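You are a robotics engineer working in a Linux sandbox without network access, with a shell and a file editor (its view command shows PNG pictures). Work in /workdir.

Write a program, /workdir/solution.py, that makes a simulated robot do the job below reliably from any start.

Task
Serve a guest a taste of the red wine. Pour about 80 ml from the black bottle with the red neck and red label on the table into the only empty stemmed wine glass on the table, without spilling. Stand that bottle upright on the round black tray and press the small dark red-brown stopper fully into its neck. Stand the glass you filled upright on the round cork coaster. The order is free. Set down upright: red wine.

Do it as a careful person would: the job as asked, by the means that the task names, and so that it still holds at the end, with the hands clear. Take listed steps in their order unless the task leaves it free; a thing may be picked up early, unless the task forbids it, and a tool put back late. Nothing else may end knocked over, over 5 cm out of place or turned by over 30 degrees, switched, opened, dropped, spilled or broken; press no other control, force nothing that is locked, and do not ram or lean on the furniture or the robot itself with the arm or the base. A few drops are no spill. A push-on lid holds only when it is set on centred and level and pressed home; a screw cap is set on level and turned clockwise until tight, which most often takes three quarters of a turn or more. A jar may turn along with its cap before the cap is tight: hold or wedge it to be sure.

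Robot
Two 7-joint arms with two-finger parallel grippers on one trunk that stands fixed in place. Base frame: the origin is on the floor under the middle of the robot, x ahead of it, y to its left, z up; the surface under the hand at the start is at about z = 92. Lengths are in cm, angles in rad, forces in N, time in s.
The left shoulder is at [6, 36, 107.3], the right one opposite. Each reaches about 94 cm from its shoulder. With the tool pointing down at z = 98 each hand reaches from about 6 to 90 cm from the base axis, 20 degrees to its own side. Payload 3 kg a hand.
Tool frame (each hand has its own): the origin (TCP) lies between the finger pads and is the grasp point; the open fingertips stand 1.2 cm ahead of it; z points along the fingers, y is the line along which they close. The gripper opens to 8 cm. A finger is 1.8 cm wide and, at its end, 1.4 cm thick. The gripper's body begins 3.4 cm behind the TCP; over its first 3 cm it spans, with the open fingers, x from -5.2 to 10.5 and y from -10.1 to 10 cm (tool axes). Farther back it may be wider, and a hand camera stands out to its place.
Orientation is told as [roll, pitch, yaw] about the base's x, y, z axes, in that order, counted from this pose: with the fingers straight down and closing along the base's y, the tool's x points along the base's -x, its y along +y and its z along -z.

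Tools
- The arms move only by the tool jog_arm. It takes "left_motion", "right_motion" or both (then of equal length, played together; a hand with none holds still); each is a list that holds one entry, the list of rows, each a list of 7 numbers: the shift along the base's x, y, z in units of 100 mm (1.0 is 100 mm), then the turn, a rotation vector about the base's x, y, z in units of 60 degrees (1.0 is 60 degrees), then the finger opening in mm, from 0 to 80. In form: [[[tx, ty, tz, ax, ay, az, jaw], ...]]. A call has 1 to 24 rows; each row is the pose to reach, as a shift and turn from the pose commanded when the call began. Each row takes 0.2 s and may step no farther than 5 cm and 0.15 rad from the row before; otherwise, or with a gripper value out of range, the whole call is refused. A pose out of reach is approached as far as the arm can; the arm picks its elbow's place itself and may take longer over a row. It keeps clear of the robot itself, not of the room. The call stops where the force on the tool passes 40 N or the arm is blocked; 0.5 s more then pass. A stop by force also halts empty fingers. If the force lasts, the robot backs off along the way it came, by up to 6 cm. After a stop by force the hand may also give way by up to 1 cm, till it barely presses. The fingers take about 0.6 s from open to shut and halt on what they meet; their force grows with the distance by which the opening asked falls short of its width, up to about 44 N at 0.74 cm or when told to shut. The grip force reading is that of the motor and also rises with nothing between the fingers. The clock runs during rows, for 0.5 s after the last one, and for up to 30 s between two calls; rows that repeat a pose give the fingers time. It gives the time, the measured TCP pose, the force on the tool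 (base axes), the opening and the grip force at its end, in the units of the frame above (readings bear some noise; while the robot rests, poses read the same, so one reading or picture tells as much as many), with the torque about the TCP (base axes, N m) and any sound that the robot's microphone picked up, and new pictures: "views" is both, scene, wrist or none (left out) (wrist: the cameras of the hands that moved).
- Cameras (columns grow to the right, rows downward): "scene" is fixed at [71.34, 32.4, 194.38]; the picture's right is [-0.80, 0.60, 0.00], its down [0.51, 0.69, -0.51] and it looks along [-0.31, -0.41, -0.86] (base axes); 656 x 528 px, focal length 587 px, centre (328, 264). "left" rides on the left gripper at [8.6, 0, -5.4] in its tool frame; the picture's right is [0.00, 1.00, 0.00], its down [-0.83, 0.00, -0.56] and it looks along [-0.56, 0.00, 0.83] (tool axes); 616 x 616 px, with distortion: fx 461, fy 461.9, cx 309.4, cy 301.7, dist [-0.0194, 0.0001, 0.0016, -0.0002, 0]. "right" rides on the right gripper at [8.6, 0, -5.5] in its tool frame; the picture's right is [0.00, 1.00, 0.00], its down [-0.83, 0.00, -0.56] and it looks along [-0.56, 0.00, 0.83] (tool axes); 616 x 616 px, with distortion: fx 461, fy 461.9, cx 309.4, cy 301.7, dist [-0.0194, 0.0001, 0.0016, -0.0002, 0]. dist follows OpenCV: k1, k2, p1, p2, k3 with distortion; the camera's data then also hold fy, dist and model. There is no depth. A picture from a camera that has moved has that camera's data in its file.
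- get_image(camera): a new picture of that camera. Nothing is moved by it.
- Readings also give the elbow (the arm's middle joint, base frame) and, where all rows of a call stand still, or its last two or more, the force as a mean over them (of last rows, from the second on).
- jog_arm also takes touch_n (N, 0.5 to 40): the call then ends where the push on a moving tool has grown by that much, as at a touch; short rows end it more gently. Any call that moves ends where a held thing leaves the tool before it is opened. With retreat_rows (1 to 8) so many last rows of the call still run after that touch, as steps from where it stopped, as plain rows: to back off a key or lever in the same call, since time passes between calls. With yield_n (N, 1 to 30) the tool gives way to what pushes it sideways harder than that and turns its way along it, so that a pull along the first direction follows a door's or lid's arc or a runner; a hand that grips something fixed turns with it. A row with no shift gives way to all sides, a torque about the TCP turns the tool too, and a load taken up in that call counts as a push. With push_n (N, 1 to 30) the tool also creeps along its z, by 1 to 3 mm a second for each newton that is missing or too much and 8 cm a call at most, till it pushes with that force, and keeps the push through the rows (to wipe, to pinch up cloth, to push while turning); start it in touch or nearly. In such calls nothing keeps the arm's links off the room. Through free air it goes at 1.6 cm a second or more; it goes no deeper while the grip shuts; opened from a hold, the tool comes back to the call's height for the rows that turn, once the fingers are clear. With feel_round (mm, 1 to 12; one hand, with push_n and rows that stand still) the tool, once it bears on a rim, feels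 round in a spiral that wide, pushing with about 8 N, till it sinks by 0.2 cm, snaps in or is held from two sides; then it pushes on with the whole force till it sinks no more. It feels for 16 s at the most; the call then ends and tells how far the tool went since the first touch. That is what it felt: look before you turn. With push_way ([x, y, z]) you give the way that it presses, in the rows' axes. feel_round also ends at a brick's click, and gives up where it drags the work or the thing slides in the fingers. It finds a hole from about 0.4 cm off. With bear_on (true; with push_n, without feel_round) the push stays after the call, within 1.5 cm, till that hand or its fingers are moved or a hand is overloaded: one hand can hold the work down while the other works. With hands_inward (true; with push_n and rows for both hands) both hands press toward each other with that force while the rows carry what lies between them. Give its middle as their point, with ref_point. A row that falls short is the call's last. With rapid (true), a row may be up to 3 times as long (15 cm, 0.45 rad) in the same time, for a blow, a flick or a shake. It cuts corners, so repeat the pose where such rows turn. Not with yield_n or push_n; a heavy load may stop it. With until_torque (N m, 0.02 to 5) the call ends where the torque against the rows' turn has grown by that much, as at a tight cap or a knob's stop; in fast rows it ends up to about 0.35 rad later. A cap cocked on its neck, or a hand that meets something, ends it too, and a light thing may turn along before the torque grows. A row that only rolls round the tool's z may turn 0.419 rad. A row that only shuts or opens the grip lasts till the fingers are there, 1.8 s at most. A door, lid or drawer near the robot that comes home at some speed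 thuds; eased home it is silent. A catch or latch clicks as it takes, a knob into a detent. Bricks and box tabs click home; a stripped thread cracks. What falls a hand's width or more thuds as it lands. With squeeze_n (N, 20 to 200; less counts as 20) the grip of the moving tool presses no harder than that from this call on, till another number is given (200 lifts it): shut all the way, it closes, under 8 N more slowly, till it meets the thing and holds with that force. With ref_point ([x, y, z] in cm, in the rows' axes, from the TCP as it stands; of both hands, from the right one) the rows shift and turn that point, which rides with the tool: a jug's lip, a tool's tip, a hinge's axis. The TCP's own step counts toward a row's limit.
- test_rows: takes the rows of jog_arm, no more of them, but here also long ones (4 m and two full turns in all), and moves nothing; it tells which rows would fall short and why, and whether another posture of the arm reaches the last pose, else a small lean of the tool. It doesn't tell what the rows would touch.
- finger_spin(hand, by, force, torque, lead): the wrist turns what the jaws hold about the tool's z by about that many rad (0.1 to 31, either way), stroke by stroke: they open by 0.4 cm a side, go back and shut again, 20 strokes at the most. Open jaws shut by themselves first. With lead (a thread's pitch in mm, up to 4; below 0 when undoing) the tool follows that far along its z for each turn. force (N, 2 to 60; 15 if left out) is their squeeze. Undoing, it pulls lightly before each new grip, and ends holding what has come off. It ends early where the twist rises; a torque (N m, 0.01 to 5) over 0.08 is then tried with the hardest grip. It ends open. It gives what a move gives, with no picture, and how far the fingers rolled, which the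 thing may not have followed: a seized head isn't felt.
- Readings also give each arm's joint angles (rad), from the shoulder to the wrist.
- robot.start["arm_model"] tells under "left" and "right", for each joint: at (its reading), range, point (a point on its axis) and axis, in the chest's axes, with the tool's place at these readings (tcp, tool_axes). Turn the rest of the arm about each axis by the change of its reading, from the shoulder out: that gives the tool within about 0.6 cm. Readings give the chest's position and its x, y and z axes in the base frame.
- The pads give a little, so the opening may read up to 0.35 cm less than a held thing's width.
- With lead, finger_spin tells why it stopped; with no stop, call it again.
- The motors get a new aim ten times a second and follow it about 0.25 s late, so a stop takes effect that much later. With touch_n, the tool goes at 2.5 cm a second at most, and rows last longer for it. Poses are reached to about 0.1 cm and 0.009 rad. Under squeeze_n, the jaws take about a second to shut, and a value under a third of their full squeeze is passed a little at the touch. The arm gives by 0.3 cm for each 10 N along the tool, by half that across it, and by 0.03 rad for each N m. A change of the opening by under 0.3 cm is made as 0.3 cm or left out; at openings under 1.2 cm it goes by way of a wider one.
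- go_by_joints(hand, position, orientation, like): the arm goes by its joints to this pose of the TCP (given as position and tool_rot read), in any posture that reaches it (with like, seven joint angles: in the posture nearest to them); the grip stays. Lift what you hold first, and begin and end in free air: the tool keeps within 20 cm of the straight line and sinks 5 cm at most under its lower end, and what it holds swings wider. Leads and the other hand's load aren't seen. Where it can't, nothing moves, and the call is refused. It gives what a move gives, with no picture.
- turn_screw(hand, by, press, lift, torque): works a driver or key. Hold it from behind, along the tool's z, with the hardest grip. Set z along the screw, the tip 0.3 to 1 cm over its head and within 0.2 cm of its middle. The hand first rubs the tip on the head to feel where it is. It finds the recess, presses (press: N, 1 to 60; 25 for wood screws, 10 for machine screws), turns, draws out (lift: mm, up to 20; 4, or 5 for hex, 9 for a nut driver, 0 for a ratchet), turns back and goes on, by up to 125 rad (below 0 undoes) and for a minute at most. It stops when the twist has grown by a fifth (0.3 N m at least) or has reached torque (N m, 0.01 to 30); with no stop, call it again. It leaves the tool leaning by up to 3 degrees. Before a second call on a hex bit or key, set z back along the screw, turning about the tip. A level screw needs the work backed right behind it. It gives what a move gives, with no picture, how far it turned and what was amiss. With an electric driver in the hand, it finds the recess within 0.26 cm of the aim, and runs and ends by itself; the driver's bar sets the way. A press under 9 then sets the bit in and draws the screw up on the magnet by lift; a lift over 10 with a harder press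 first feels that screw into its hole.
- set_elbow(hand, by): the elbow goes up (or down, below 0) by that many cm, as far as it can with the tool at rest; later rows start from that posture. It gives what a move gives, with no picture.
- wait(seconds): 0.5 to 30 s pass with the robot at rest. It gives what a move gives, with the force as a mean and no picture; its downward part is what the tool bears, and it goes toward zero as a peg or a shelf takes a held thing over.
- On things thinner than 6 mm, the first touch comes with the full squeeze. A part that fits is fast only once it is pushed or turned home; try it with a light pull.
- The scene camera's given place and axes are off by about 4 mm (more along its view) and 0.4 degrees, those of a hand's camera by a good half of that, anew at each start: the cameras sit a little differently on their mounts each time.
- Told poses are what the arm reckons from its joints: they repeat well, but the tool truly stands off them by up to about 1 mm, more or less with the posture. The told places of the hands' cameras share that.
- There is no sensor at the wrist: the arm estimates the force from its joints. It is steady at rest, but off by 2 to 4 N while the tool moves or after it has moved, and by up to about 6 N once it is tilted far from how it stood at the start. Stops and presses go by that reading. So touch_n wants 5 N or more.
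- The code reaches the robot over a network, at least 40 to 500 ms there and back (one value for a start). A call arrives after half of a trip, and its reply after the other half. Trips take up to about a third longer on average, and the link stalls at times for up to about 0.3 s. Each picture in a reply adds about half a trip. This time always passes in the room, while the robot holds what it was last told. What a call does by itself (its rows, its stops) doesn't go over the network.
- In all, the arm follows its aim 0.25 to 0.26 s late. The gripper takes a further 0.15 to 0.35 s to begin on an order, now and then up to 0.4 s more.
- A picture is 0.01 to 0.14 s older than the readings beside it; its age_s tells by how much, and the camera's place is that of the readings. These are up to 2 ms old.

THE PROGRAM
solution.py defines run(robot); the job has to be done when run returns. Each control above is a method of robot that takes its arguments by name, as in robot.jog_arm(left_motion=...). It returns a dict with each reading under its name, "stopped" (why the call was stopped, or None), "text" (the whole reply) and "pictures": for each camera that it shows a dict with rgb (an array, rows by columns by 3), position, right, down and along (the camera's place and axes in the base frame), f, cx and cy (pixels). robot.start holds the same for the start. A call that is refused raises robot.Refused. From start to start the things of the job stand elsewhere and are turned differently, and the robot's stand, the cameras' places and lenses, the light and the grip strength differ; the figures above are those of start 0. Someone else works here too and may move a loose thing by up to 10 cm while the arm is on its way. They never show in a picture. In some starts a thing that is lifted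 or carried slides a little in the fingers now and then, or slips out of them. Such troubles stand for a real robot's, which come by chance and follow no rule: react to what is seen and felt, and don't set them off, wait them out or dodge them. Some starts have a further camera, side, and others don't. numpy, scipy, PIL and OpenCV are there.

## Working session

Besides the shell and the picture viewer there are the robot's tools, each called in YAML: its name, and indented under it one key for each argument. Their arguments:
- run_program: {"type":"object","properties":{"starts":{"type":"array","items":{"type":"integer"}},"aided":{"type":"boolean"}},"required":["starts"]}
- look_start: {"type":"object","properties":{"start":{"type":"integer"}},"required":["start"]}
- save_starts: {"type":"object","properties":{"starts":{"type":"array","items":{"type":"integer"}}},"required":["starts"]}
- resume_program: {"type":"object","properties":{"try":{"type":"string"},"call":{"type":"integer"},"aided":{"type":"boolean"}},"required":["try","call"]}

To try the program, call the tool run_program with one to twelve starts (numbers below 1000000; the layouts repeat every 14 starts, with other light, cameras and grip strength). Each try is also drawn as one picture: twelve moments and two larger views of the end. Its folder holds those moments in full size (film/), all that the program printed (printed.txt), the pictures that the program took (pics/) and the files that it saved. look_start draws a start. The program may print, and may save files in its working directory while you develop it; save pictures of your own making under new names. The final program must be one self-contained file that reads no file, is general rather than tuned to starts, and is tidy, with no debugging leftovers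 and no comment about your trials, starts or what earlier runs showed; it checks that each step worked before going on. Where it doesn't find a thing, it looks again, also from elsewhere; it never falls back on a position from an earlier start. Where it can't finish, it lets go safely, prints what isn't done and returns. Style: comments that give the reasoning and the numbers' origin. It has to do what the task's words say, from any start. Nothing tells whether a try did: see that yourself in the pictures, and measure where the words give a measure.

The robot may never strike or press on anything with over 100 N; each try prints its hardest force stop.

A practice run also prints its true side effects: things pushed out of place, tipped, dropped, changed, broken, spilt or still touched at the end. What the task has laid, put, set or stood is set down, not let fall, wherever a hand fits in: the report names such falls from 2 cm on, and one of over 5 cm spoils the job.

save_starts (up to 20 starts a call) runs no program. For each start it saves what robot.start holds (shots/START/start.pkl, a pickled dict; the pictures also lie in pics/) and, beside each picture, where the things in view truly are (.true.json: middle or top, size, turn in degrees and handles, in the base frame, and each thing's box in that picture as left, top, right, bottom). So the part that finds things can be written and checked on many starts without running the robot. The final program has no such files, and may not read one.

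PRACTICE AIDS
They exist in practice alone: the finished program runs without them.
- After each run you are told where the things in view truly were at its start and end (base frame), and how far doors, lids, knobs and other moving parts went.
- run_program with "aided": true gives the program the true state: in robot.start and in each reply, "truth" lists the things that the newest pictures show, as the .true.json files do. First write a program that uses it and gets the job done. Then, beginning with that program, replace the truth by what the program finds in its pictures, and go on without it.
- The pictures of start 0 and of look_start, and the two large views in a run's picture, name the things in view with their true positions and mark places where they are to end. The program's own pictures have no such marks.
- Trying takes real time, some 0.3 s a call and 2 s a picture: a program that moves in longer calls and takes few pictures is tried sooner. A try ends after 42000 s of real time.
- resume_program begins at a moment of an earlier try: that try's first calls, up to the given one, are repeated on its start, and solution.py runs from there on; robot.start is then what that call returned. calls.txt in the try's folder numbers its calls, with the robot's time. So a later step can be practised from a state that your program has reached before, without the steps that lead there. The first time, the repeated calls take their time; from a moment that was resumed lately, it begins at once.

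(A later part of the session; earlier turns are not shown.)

View /workdir/dev/o.png

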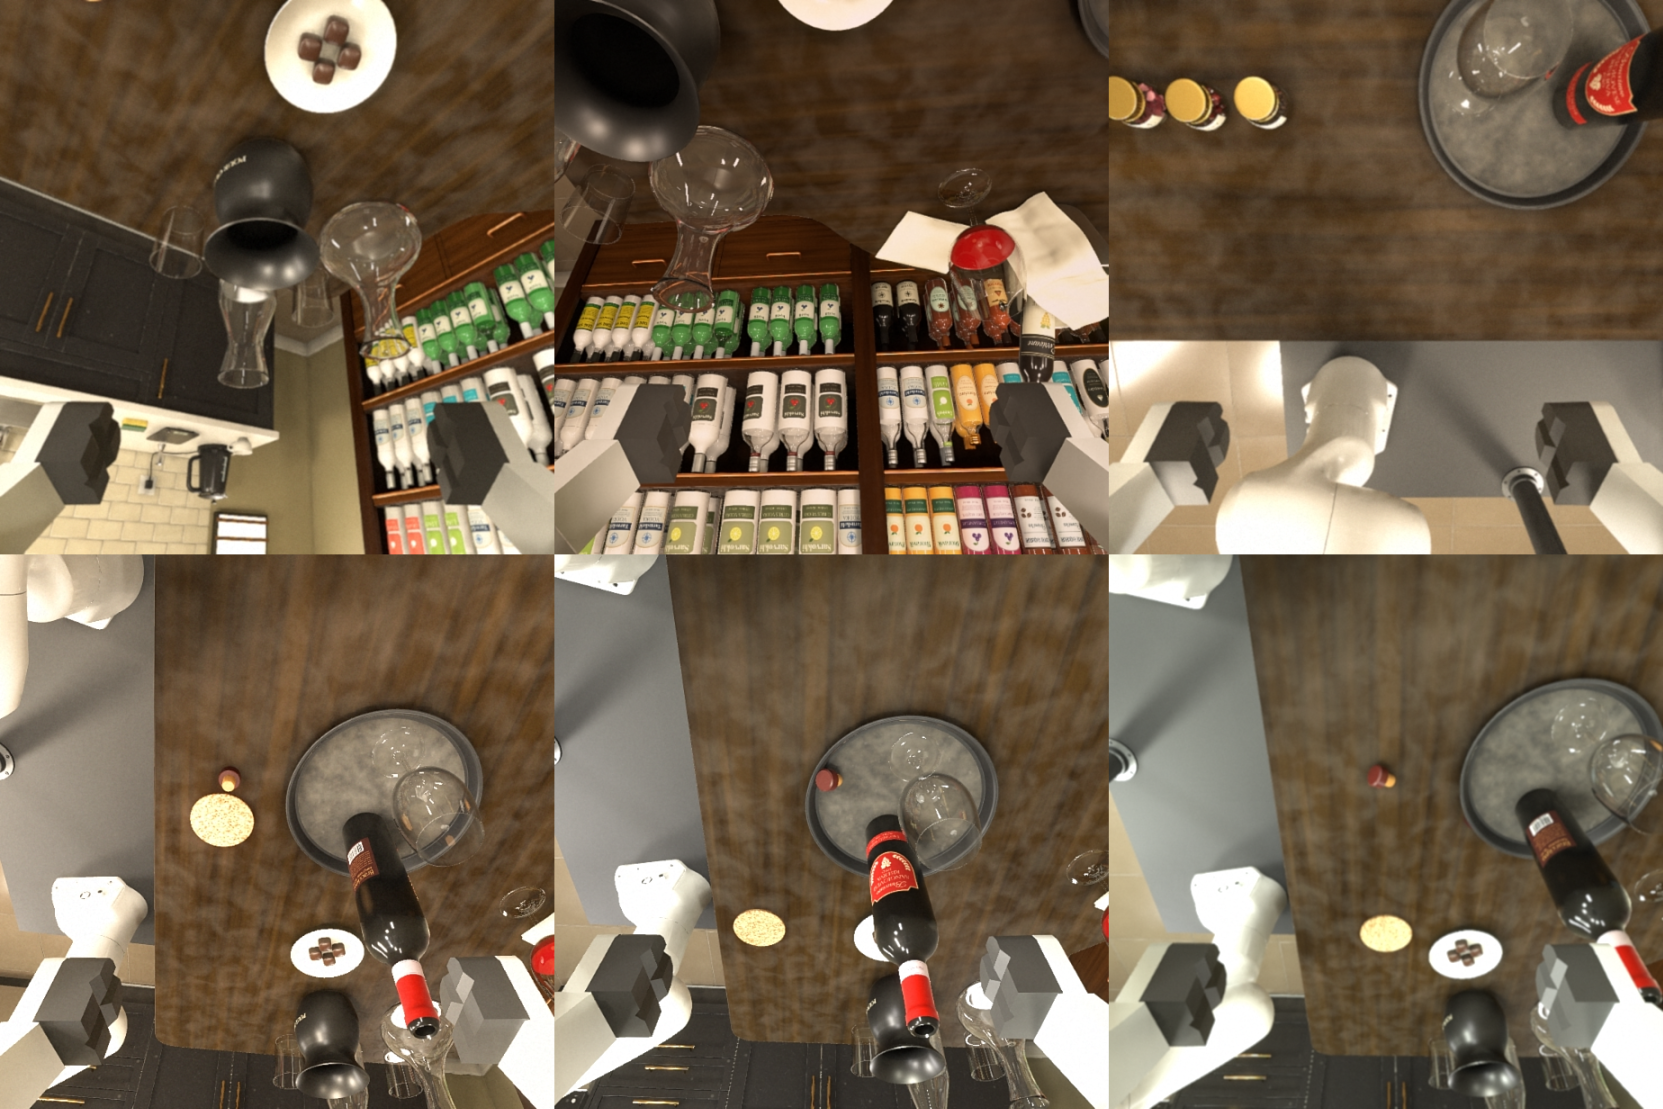

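```bash
cd /workdir/dev; wc -l src/*.py; cat src/a_head.py src/b_view.py
```

```text
  119 src/a_head.py
  160 src/b_view.py
  180 src/c_find.py
  104 src/d_room.py
  266 src/e_arm.py
  193 src/f_pour.py
  626 src/g_job.py
 1648 total
"""Serve a taste of red wine with the two-armed robot.

The empty glass and the bottle are first brought to the tray, where both hands reach
them and nothing stands in the way. The right hand pours while the left hand's camera
reads the level. Then the bottle is stood on the tray and stoppered, and the glass is
taken to the coaster.

Lengths are in cm, forces in N and angles in degrees unless noted. Heights of things
count from their foot. Their shapes were measured in close pictures and with the jaws.
"""
import time
import warnings
from itertools import product

import cv2
import numpy as np
from scipy import ndimage, sparse
from scipy.sparse.csgraph import dijkstra
from scipy.spatial.transform import Rotation

HANDS = ("left", "right")
UP = np.array([0.0, 0.0, 1.0])
TABLE_Z = 92.0                          # as told; checked against the pictures
AREA = (16.0, 104.0, -62.0, 56.0)       # x and y limits of what the arms can work on

# Outlines as (height, radius) pairs.
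GLASS_FOOT = [(0.2, 3.85)]
GLASS_BOWL = [(9.5, 1.9), (10, 2.45), (11, 3.3), (12, 3.8), (13, 4.1), (14, 4.27), (15, 4.3),
              (16, 4.27), (17, 4.15), (18, 4.0), (19, 3.8), (20, 3.6), (21.2, 3.3)]
STOPPER_HEAD = [(1.7, 1.52), (3.2, 1.65), (3.4, 1.4)]
PLUG = [(0, 0.77), (0.3, 0.92), (1.7, 0.92)]
GLASS_H, BOTTLE_H, STOPPER_H, PLUG_H = 21.2, 33.3, 3.4, 1.7
BOTTLE_R, TRAY_FLOOR, COASTER_H = 3.75, 0.4, 0.6
# What the bowl holds (ml) up to a height, from its outline.
CAPACITY = np.array([(9.5, 0), (10, 6), (11, 29), (12, 64.5), (13, 109), (14, 159), (15, 212)])


class Trouble(Exception):
    """A step can't be finished."""


def other_hand(hand):
    return "right" if hand == "left" else "left"


# ---------------------------------------------------------------- geometry

FINGERS_DOWN = np.diag([-1.0, 1.0, -1.0])


def turn(vector):
    return cv2.Rodrigues(np.asarray(vector, float))[0]


def turn_between(start, end):
    return Rotation.from_matrix(end @ start.T).as_rotvec()


def axes_of(rpy):
    return Rotation.from_euler("xyz", rpy).as_matrix() @ FINGERS_DOWN


def rpy_of(axes):
    with warnings.catch_warnings():         # level fingers sit at the Euler angles' pole
        warnings.simplefilter("ignore")
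        return Rotation.from_matrix(axes @ FINGERS_DOWN).as_euler("xyz")


def aim(heading, dip, roll):
    """Tool axes for fingers that point along heading and dip below the level.

    At roll 0 the camera is under the hand, at +-180 on top of it.
    """
    heading, dip, roll = np.radians([heading, dip, roll])
    return turn([0, 0, heading]) @ turn([0, dip - np.pi / 2, 0]) @ FINGERS_DOWN @ turn([0, 0, roll])


def pose_of(place, axes):
    """A pose is (x, y, z, heading, dip, roll) of the TCP, with the angles of aim()."""
    heading = bearing(axes[:, 2])
    dip = np.degrees(np.arctan2(-axes[2, 2], length(axes[:2, 2])))
    return np.array([*place, heading, dip, bearing(axes[:, 0] @ aim(heading, dip, 0)) % 360])


def pose_at(place, like):
    return np.append(place, like[3:])


def toward(heading):
    heading = np.radians(heading)
    return np.stack([np.cos(heading), np.sin(heading)], -1)


def bearing(vector):
    return np.degrees(np.arctan2(vector[..., 1], vector[..., 0]))


def length(vector):
    return np.linalg.norm(vector, axis=-1)


def grid(box, step):
    xs, ys = np.arange(box[0], box[1], step), np.arange(box[2], box[3], step)
    return np.stack(np.meshgrid(xs, ys, indexing="ij"), -1)


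def at_height(xy, z):
    xy = np.asarray(xy, float)
    return np.concatenate([xy, np.broadcast_to(z, xy.shape[:-1])[..., None]], -1)


def circle(centre, radius, count=72):
    return centre + at_height(radius * toward(np.arange(count) * 360.0 / count), 0.0)


def rings(part):
    """Points on the surface of a round part that stands at the origin."""
    return np.vstack([circle(height * UP, radius) for height, radius in part])


# ---------------------------------------------------------------- pictures

def blur(image, sigma):
    return cv2.GaussianBlur(image, (0, 0), sigma)


def sample(image, pixels):
    """Interpolated values of an image at an array of (column, row) places; 0 outside it."""
    flat = np.nan_to_num(pixels).reshape(-1, 2).astype(np.float32)
    padded = np.resize(flat, (-(-len(flat) // 1000), 1000, 2))      # remap wants short rows
    values = cv2.remap(image, padded, None, cv2.INTER_LINEAR)
    return values.reshape(-1, *image.shape[2:])[:len(flat)].reshape(pixels.shape[:-1] + image.shape[2:])


def ramp(value, low, high):
    return np.clip((value - low) / (high - low), 0, 1)


# The corner where a dark pad meets its white finger: its place in the tool frame with
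# open jaws, its mean pixel over many camera mountings, and its two edges in pixels.
PAD_CORNER = np.array([0.99, 4.91, -0.6])
PAD_PIXELS = np.array([[40.8, 495.0], [576.7, 494.8]])
PAD_EDGES = np.array([[29.5, -56.0], [28.5, 49.0]])
# What a finger hides, as points in the tool frame counted from its pad's face.
FINGER = np.array([[x, y, z] for x in (-1.3, 1.3) for y, z in ((-0.3, 1.6), (1.6, 1.6), (-0.3, -1.2), (4.5, -3.4), (1.2, -3.4))])


class Mount:
    """Where a hand's camera sits in the tool frame, and the colour that it gives the table."""

    def __init__(self, picture, tool):
        self.axes = np.array([picture["right"], picture["down"], picture["along"]]) @ tool[1]
        self.place = (np.array(picture["position"]) - tool[0]) @ tool[1]
        self.table = None

    def calibrate(self, views):
        """Correct the place from where the open fingers show in these views.

        The told place is off by some 2 mm, too much for the 3 mm of play round the glass.
        The fingers are so near that their shift in the picture is due to the place alone.
        """
        self.table = np.median([view.table_colour() for view in views], 0)
        pixels = []
        for side in (0, 1):
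            places = PAD_PIXELS[side] + grid((-45, 45.1, -45, 45.1), 0.5).reshape(-1, 2)
            pixels.append(places[sum(view.pad_corner_fit(places, side) for view in views).argmax()])
        rays = (np.array(pixels) - views[0].centre) / views[0].focal
        rays /= 1 + views[0].dist[0] * (rays ** 2).sum(1, keepdims=True)
        depth = 2 * PAD_CORNER[1] / (rays[1, 0] - rays[0, 0])
        place = PAD_CORNER * [1, 0, 1] - depth * np.append(rays.mean(0), 1) @ self.axes
        if abs(pixels[0][1] - pixels[1][1]) < 10 and length(place - self.place) < 1.1:
            self.place = place


class View:
    """One picture of a hand camera, with the measures that the finders work on."""

    def __init__(self, picture, tool, opening, mount):
        self.rgb, self.tool, self.opening, self.mount = picture["rgb"], tool, opening, mount
        self.axes = mount.axes @ tool[1].T
        self.focal = np.array([picture["f"], picture.get("fy", picture["f"])])
        self.centre = np.array([picture["cx"], picture["cy"]])
        self.dist = picture.get("dist", np.zeros(5))
        # Logarithms make contrast and colour independent of exposure and colour cast.
        self.log = np.log(self.rgb.astype(np.float32) + 8)
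        self.free = np.zeros(self.rgb.shape[:2], np.float32)
        self.free[3:-3, 3:-3] = 1
        for side in (-1, 1):
            finger = (FINGER + [0, opening / 2, 0]) * [1, side, 1]
            self.free *= 1 - self.cover(tool[0] + finger @ tool[1].T)
        self.layers = {}

    @property
    def eye(self):
        return self.tool[0] + self.tool[1] @ self.mount.place

    def shrunk(self, factor):
        """The same view with fewer pixels, in which a search catches edges from farther off."""
        rgb = cv2.resize(self.rgb, None, fx=1 / factor, fy=1 / factor, interpolation=cv2.INTER_AREA)
        (f, fy), (cx, cy) = self.focal / factor, (self.centre + 0.5) / factor - 0.5
        return View(dict(rgb=rgb, f=f, fy=fy, cx=cx, cy=cy, dist=self.dist), self.tool, self.opening, self.mount)

    def project(self, points):
        """Pixels of points; far outside the picture for points beside or behind the camera."""
        local = (np.asarray(points, float) - self.eye) @ self.axes.T
        depth = np.maximum(local[..., 2:], 0.3 * length(local)[..., None] + 1e-6)
        x, y = np.moveaxis(local[..., :2] / depth, -1, 0)
        k1, k2, p1, p2, _ = self.dist
        r2 = x * x + y * y
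        gain = 1 + r2 * (k1 + r2 * k2)
        bent = np.stack([x * gain + 2 * p1 * x * y + p2 * (r2 + 2 * x * x),
                         y * gain + 2 * p2 * x * y + p1 * (r2 + 2 * y * y)], -1)
        return np.where(local[..., 2:] > 0, self.centre + self.focal * bent, -1e3)

    def ray(self, pixel):
        """The direction in which a pixel looks, of length 1 along the camera's axis."""
        slope = (pixel - self.centre) / self.focal
        return np.append(slope / (1 + self.dist[0] * slope @ slope), 1) @ self.axes

    def cover(self, points):
        """A mask of what the hull of these points covers, as far as they lie before the camera."""
        mask, points = np.zeros_like(self.free), points[(points - self.eye) @ self.axes[2] > 0]
        if len(points):
            cv2.fillConvexPoly(mask, cv2.convexHull(self.project(points).astype(np.float32)).astype(np.int32), 1)
        return mask

    def layer(self, name):
        if not self.layers:
            self.make_layers()
        return self.layers[name]

    def colour(self):
        """Lightness, redness and yellowness of each pixel."""
        red, green, blue = np.moveaxis(blur(self.log, 1.2), -1, 0)
        return np.stack([(red + green + blue) / 3, red - green, green - blue], -1)

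    def table_colour(self):
        """The commonest brown on the near part of the table, sought from that wood in average light."""
        pixels = self.project(at_height(grid((24, 84, -40, 40), 0.5), TABLE_Z))
        seen = sample(self.colour(), pixels)[sample(self.free, pixels) > 0.99]
        table = np.array([4.45, 0.2, 0.31])
        for reach in ((0.9, 0.14, 0.2), (0.5, 0.09, 0.14), (0.5, 0.09, 0.14)):
            alike = (np.abs(seen - table) < reach).all(1)
            if alike.sum() > 100:
                table = np.median(seen[alike], 0)
        return table

    def make_layers(self):
        """Colours are told against the table's own, which cancels the camera's cast."""
        light, reddish, yellowish = np.moveaxis(self.colour() - self.mount.table.astype(np.float32), -1, 0)
        # The grain and shadows of the wood stay within these limits.
        wood = ((light > -0.8) & (light < 0.55) & (reddish > -0.1) & (yellowish > -0.17)
                & (yellowish < 0.3) & (np.abs(reddish - 0.4 * yellowish) < 0.09))
        sharp = blur(self.log, 0.8)
        self.layers = {
            "wood": wood.astype(np.float32),
            "grey": ramp(-reddish, 0.04, 0.11) * ramp(-light, -1.0, -0.8),
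            "dark": ramp(-light, 0.3, 0.7),
            "dim": ramp(-light, -0.35, 0.1),
            "bright": ramp(light, 0.4, 0.75),
            "cork": ramp(light, 0.3, 0.6) * np.maximum(ramp(yellowish, -0.12, -0.02), self.rgb[..., 0] > 245),
            "red": ramp(reddish, 0.3, 0.6),
            "maroon": ramp(reddish - 0.6 * yellowish, 0.04, 0.14),
            "light": sharp.mean(2),
            "slope": np.dstack([cv2.Sobel(sharp, -1, 1, 0), cv2.Sobel(sharp, -1, 0, 1)]) / 8,
        }

    def pad_corner_fit(self, places, side):
        """How well each place shows both dark-to-light edges of a pad's corner."""
        mirror = np.array([1 - 2 * side, 1])
        light, fit = blur(self.log.mean(2), 0.8), 1.0
        for edge in PAD_EDGES:
            outward = np.array([-abs(edge[1]), edge[0] * np.sign(edge[1])]) / length(edge) * mirror
            line = places[:, None] + np.linspace(0.15, 0.9, 12)[:, None] * edge * mirror
            inside = sample(np.ones_like(light), line + 1.2 * outward) > 0.99
            step = (sample(light, line + 1.2 * outward) - sample(light, line - 1.2 * outward)) * inside
            fit = fit * np.sqrt(np.maximum(step.sum(1) / np.maximum(inside.sum(1), 6), 0))
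        return fit
```

```bash
cd /workdir/dev; cat src/c_find.py src/d_room.py
```

```text
# ---------------------------------------------------------------- finding things

# Every thing of the job is round and stands upright, so two numbers place it.
#   marks: (layer, height, inner radius, outer radius, wanted): that ring, seen in the plane
#          at that height, should show that layer (1) or not (0); "round" asks for edges
#          that run along the ring. They tell the thing from its neighbours.
#   parts: convex pieces whose outlines give the exact place.
#   least: the lowest score that is believed.
THINGS = {
    "tray": dict(
        marks=[("grey", 0.4, 0, 12, 1), ("wood", 2.4, 12.5, 14, 0), ("round", 2.4, 14.1, 14.5, 1)],
        parts=[[(2.4, 14.5)]], least=0.08),
    "coaster": dict(
        marks=[("bright", 0.6, 0, 4.6, 1), ("bright", 0.6, 5.4, 6.4, 0), ("round", 0.6, 4.8, 5.2, 1)],
        parts=[[(0, 5.0), (0.6, 5.0)]], least=0.07),
    "stopper": dict(
        marks=[("maroon", 3.4, 0, 1.3, 1), ("maroon", 2.6, 2.6, 3.4, 0), ("round", 3.4, 1.45, 1.75, 1)],
        parts=[STOPPER_HEAD, STOPPER_HEAD[2:]], least=0.04),
    "bottle": dict(
        marks=[("red", 28.6, 0, 0.7, 1), ("red", 30.4, 0, 0.7, 1), ("red", 29.5, 4.0, 5.0, 0), ("wood", 18, 0, 2.5, 0), ("round", 33.3, 1.3, 1.7, 1)],
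        parts=[[(26.5, 1.52), (33.0, 1.56)], [(32.85, 1.6)], [(33.3, 0.95)]], least=0.008),
    "glass": dict(
        marks=[("round", 21.2, 3.15, 3.35, 1), ("round", 0.2, 3.7, 3.95, 1), ("wood", 11.5, 0, 2.5, 1), ("red", 11.5, 0, 2.5, 0)],
        parts=[[(21.2, 3.25)], GLASS_BOWL, GLASS_FOOT], least=0.009),
}
# On the tray, grey shows through the bowl as well as wood, and the foot hardly shows.
MOVED_GLASS = dict(
    marks=[("round", 21.2, 3.15, 3.35, 1), ("round", 14, 4.15, 4.55, 1), ("dark", 11.5, 0, 2.5, 0), ("red", 11.5, 0, 2.5, 0)],
    parts=THINGS["glass"]["parts"], least=0.014)
STOPPERED_BOTTLE = dict(
    marks=[("red", 28.6, 0, 0.7, 1), ("red", 29.5, 4.0, 5.0, 0), ("maroon", 35.0, 0, 1.3, 1), ("round", 35.0, 1.45, 1.75, 1)],
    parts=[[(26.5, 1.52), (34.8, 1.65), (35.0, 1.4)], [(35.0, 1.4)]], least=0.008)
# How the stopper may come to rest: the tilt of its axis, and the height of its head's middle.
RESTS = {0: 2.55, 67: 1.8, 90: 1.62, 180: 0.85}


def filled_glass(amount):
    """The glass with that much wine in it, whose surface shows as a dim disc and hides the foot."""
    level = np.interp(amount, *CAPACITY.T[::-1])
    radius = np.interp(level, *np.transpose(GLASS_BOWL))
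    return dict(marks=[("round", 21.2, 3.15, 3.35, 1), ("round", level, radius - 0.2, radius + 0.2, 1),
                       ("dim", level, 0, 0.8 * radius, 1), ("red", level, 0, 0.8 * radius, 0)],
                parts=[[(21.2, 3.25)], GLASS_BOWL], least=0.022)


def mark_map(views, mark, floor, box, step):
    """Mean over the views of how well one mark is met, for a thing at each place of the box."""
    layer, height, inner, outer, wanted = mark
    cells = int(outer / step) + 2
    offsets = grid((-cells, cells + 0.5, -cells, cells + 0.5), 1.0) * step
    radius = length(offsets)
    ring = (ramp(radius, inner - step, inner) * ramp(-radius, -outer - step, -outer)).astype(np.float32)
    ring /= ring.sum()
    spin = 2 * np.radians(bearing(offsets))
    places = grid(box, step)
    wider = places[0, 0] + (grid((0, places.shape[0] + 2 * cells, 0, places.shape[1] + 2 * cells), 1.0) - cells) * step

    def spread(image, kernel):
        return cv2.filter2D(image, -1, kernel.astype(np.float32))[cells:-cells, cells:-cells]

    total = cover = 0.0
    for view in views:
        pixels = view.project(at_height(wider, floor + height))
        free = sample(view.free, pixels)
        if layer == "round":
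            # The edge direction as a doubled angle: light and dark lines count alike, and
            # straight wood grain cancels round the ring. 0.03 is the slope of mere grain.
            light = sample(view.layer("light"), pixels)
            gx, gy = cv2.Sobel(light, -1, 0, 1) / 8, cv2.Sobel(light, -1, 1, 0) / 8
            weight = free / (blur(gx * gx + gy * gy, 0.8) + 0.03 ** 2)
            met = (spread(blur(gx * gx - gy * gy, 0.8) * weight, ring * np.cos(spin))
                   + spread(blur(2 * gx * gy, 0.8) * weight, ring * np.sin(spin)))
            met = cv2.dilate(met, np.ones((3, 3), np.uint8))    # views disagree by a cell
        else:
            shown = sample(view.layer(layer), pixels)
            met = spread((shown if wanted else 1 - shown) * free, ring)
        total, cover = total + met, cover + spread(free, ring)
    return np.maximum(total, 0) / (cover + 0.1 * len(views))


def outline(view, part, foot, lean=np.eye(3)):
    """Points on the edge of a convex part as this view sees it, and the edge's normals in pixels."""
    points = rings(part) @ lean.T + foot
    pixels = view.project(points)
    corners = cv2.convexHull(pixels.astype(np.float32), returnPoints=False).ravel()
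    corners = np.append(corners, corners[0])
    run = np.append(0, np.cumsum(length(np.diff(pixels[corners], axis=0))))
    even = np.linspace(0, run[-1], 100, endpoint=False)
    points = np.stack([np.interp(even, run, values) for values in points[corners].T], -1)
    pixels = view.project(points)
    along = np.roll(pixels, -1, 0) - np.roll(pixels, 1, 0)
    return points, along[:, ::-1] * [1, -1] / (length(along)[:, None] + 1e-9)


def edge_fit(views, parts, foot, shifts, lean=np.eye(3)):
    """How sharply the views show the parts' outlines for the thing at foot plus each shift."""
    total = cover = 0.0
    for view in views:
        for part in parts:
            points, normals = outline(view, part, foot, lean)
            pixels = view.project(points + shifts[:, None])
            slope = view.layer("slope")
            gx, gy = sample(slope[..., :3], pixels), sample(slope[..., 3:], pixels)
            across = length(gx * normals[:, :1] + gy * normals[:, 1:])
            along = length(gx * normals[:, 1:] - gy * normals[:, :1])
            # Saturating, so that a few glints don't outweigh a faint but whole edge.
            edge = np.maximum(across - along, 0)
            free = sample(view.free, pixels)
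            total, cover = total + (edge / (edge + 0.08) * free).sum(1), cover + free.sum(1)
    return total / (cover + 20)


def refine(views, parts, foot, reach=0.9, free_height=False):
    """The foot that fits the outlines best, by ever finer search, and the fit's quality."""
    foot = np.array(foot, float)
    for span, count in ((reach, 13), (reach / 5, 7), (reach / 15, 7)):
        steps = np.linspace(-span, span, count)
        shifts = np.stack(np.meshgrid(steps, steps, steps if free_height else [0.0]), -1).reshape(-1, 3)
        fit = edge_fit(views, parts, foot, shifts)
        foot += shifts[fit.argmax()]
    return foot, fit.max()


def find(views, thing, floor, box, taken=()):
    """The likeliest foot of a thing within the box and away from taken places, and its score."""
    # A glass's rim is a line of 2 pixels, so the search grid's cells may span 1.5 at most.
    top = max(mark[1] for mark in thing["marks"])
    middle = np.array([np.mean(box[:2]), np.mean(box[2:]), floor + top])
    step = np.clip(min(1.5 * length(view.eye - middle) / view.focal[0] for view in views), 0.06, 0.2)
    step = 0.2 if box == AREA else step
    score = np.prod([mark_map(views, mark, floor, box, step) for mark in thing["marks"]], 0)
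    places, found = grid(box, step), []
    for place in taken:
        score[length(places - place[:2]) < 5] = 0
    for _ in range(4):
        best = np.unravel_index(score.argmax(), score.shape)
        foot, fit = refine(views, thing["parts"], at_height(places[best], floor), 4.5 * step)
        found.append((foot, score[best] * fit))
        score[length(places - places[best]) < 2] = 0
    return max(found, key=lambda item: item[1])


def rest_fit(view, pixel, ground, tilt, heading):
    """How well the stopper, resting thus, explains the maroon patch at a pixel and the light plug
    beside it. Returns that and the stopper's foot."""
    lean = turn([0, 0, np.radians(heading)]) @ turn([0, np.radians(tilt), 0])
    aimed = pixel
    for _ in range(2):      # the plug hides part of the head, so the drawing's own patch corrects the aim
        ray = view.ray(aimed)
        middle = view.eye + ray * (ground + RESTS[tilt] - view.eye[2]) / ray[2]
        head, plug = (view.cover((rings(part) - RESTS[0] * UP) @ lean.T + middle) for part in (STOPPER_HEAD, PLUG))
        near = np.nonzero(view.cover(middle + rings([(-1, 3.3), (1, 3.3)])) * view.free)
        head, plug = head[near], plug[near]
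        head, plug = (head, plug * (1 - head)) if ray @ lean[:, 2] < 0 else (head * (1 - plug), plug)
        aimed = 2 * pixel - np.array(near[::-1]) @ head / max(head.sum(), 1)
    maroon, cork = view.layer("maroon")[near], view.layer("cork")[near]
    # Overlap by union. The allowance keeps a plug that is hidden, and rightly unseen, from counting as a miss.
    allowance = 0.03 * head.sum() + 1
    overlaps = [(np.minimum(drawn, seen).sum() + allowance) / (np.maximum(drawn, seen).sum() + allowance)
                for drawn, seen in ((head, maroon), (plug, cork * (1 - maroon)))]
    return np.prod(overlaps) * head.any(), middle - RESTS[tilt] * UP


def find_rest(views, ground, place, reach, bottle):
    """The stopper within reach of a place, however it lies: score, foot, tilt, and the heading of its head."""
    found = [(0.0, place, 0, 0)]
    for view in views:
        red_bottle = view.cover(bottle + rings([(0, 4.3), (23, 4.3), (BOTTLE_H + 1, 2.2)]))
        patches = (view.layer("maroon") * view.free * (1 - red_bottle) > 0.5).astype(np.uint8)
        stats, centres = cv2.connectedComponentsWithStats(patches)[2:]
        for area, pixel in zip(stats[1:, cv2.CC_STAT_AREA], centres[1:]):
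            ray = view.ray(pixel)
            depth = (view.eye[2] - place[2] - 1.7) / max(-ray[2], 0.01)
            xy = (view.eye + depth * ray)[:2]
            # The head covers 4 to 12 square cm, by the side that it shows; blur adds to that.
            if length(xy - place[:2]) < reach and 3 < area * depth ** 2 / view.focal.prod() < 20:
                found += [(*rest_fit(view, pixel, ground(xy), tilt, heading), tilt, heading)
                          for tilt in RESTS for heading in range(0, 360 if tilt % 180 else 1, 10)]
    return max(found, key=lambda item: item[0])

# ---------------------------------------------------------------- keeping clear

# The hand as spheres (x, y, z, radius) in the tool frame: fingers, palm, camera, wrist.
HAND_BALLS = np.array([
    [0, 5, 0, 1.3], [0, -5, 0, 1.3], [0, 7.6, -5.8, 2.6], [0, -7.6, -5.8, 2.6], [0, 3.5, -6, 2.8],
    [0, -3.5, -6, 2.8], [-3.3, 0, -5.8, 2.2], [9.2, 0, -6.2, 2.2], [0, 0, -13, 5], [0, 0, -20, 5.5]])
# The loose things as upright cylinders (bottom, top, radius).
BULK = {"glass": [(0, 9, 3.85), (9, GLASS_H, 4.3)], "stopper": [(0, STOPPER_H, 1.6)],
        "bottle": [(0, 23, BOTTLE_R), (23, BOTTLE_H + 1.7, 1.7)]}
STOPPER_JAW = 55        # mm; no wider, so that the fingers fit in beside the tray's rim
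WANTED_GAP = 4.0
TOUCHING = 66.0         # what crowding() gives where no gap is left


def load_balls(name, height, up):
    """Spheres in the tool frame for a thing that is held at that height; up is its axis there."""
    return [np.append((level - height) * up, radius) for bottom, top, radius in BULK[name]
            for level in np.linspace(bottom + radius, max(top - radius, bottom + radius), 3)]


class Room:
    """What stands on the table, and ways between it."""

    def __init__(self, views, at, floor, shoulders):
        """Carve the space over the table: a spot with bare wood or the tray behind it in some view is empty."""
        self.at, self.floor, self.shoulders = at, floor, shoulders
        self.cells = grid(AREA, 1.0)
        heights = np.arange(38.0)
        spots = at_height(np.repeat(self.cells[:, :, None], len(heights), 2), floor + heights)
        seen, empty = 0, False
        for view in views:
            pixels = view.project(spots)
            shown = sample(view.free, pixels) > 0.99
            bare = np.maximum(view.layer("wood"), view.cover(circle(at["tray"] + 1.2 * UP, 15.5)))
            seen, empty = seen + shown, empty | shown & (sample(blur(bare, 3), pixels) > 0.9)
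        self.bare = ndimage.binary_erosion(empty[:, :, 0], iterations=4)
        full = (seen >= 2) & ~empty
        # High spots often have no table behind them; believe those that something below bears.
        borne = ndimage.binary_dilation(full[:, :, 12:16].any(2))
        full[:, :, 16:] = np.logical_and.accumulate(full[:, :, 16:] & borne[:, :, None], 2)
        full[:, :, :3] = False
        for name, radius in (("tray", 16), ("coaster", 8), ("stopper", 5), ("glass", 6.5), ("bottle", 6)):
            if name in at:
                full[length(self.cells - at[name][:2]) < radius] = False
        self.distance = ndimage.distance_transform_edt(~full) if full.any() else np.full(full.shape, 99.0)

    def crowding(self, hand, name, poses, load=()):
        """A cost for how near the hand at these poses comes to anything but the named thing.

        The poses share their dip and roll; load holds further spheres in the tool frame.
        """
        balls = np.vstack([HAND_BALLS, *load])
        if name == "stopper":
            balls[:2, 1] *= STOPPER_JAW / 80
        level, radii = balls[:, :3] @ aim(0, *poses[0, 4:]).T, balls[:, 3]
        ahead, left = toward(poses[:, 3:4]), toward(poses[:, 3:4] + 90)
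        centres = poses[:, None, :3] + at_height(ahead * level[:, :1] + left * level[:, 1:2], level[:, 2])
        cells = np.moveaxis(centres - [AREA[0], AREA[2], self.floor], -1, 0)
        to_clutter = ndimage.map_coordinates(self.distance, cells, order=1, mode="nearest") - radii
        # The job's own things, and the other arm's upright first link, are known for sure.
        solids = [(foot, top, 0, radius) for other, foot in self.at.items() if other != name
                  for _, top, radius in BULK.get(other, [])]
        solids += [(place, 35, 0, 8.0) for other, place in self.shoulders.items() if other != hand]
        if name == "stopper":               # only for it does a hand go as low as the tray's rim
            solids.append((self.at["tray"], 2.4, 13.6, 0.9))
        to_known = np.min([np.maximum(np.abs(length(centres[..., :2] - foot[:2]) - ring) - radius, centres[..., 2] - foot[2] - top)
                           for foot, top, ring, radius in solids], 0) - radii
        lack = [np.maximum(WANTED_GAP - gaps.min(1), 0) for gaps in (to_clutter, to_known)]
        return 0.3 * lack[0] ** 2 + lack[1] ** 2 + 50 * np.maximum(lack[1] - WANTED_GAP + 1, 0)

    def sites(self):
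        """Places of bare table round the tray."""
        distance = length(self.cells - self.at["tray"][:2])
        clear = self.bare & (distance > 21) & (distance < 36) & (length(self.cells - self.at["coaster"][:2]) > 11)
        return self.cells[::3, ::3][clear[::3, ::3]]

    def route(self, hand, name, start, end, height):
        """Poses along the shortest roomy way from start to end, for a thing held at that height."""
        def poses_at(places):
            gone, left = length(places - start[:2]), length(places - end[:2])
            share = (gone / (gone + left + 1e-9))[:, None]
            return np.hstack([places, (start + share * (end - start))[:, 2:]])

        places = self.cells.reshape(-1, 2)
        cost = 1 + self.crowding(hand, name, poses_at(places), load_balls(name, height, UP @ aim(*start[3:])))
        index = np.arange(len(places)).reshape(self.cells.shape[:2])
        inner = index[2:-2, 2:-2].ravel()
        steps = [(1, 0), (0, 1), (1, 1), (1, -1), (2, 1), (1, 2), (2, -1), (1, -2)]
        here = np.tile(inner, len(steps))
        there = np.concatenate([inner + dx * index.shape[1] + dy for dx, dy in steps])
        weights = length(places[here] - places[there]) * (cost[here] + cost[there])
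        graph = sparse.csr_matrix((weights, (here, there)), shape=(len(places),) * 2)
        first, last = (inner[length(places[inner] - pose[:2]).argmin()] for pose in (start, end))
        previous = dijkstra(graph, directed=False, indices=last, return_predecessors=True)[1]
        nodes = [first]
        while nodes[-1] != last:
            nodes.append(previous[nodes[-1]])
        way = np.vstack([start[:2], places[nodes[1:-1]], end[:2]])
        way[1:-1] = ndimage.gaussian_filter1d(way, 1.5, axis=0, mode="nearest")[1:-1]
        poses = poses_at(way)
        poses[0], poses[-1] = start, end
        return poses
```

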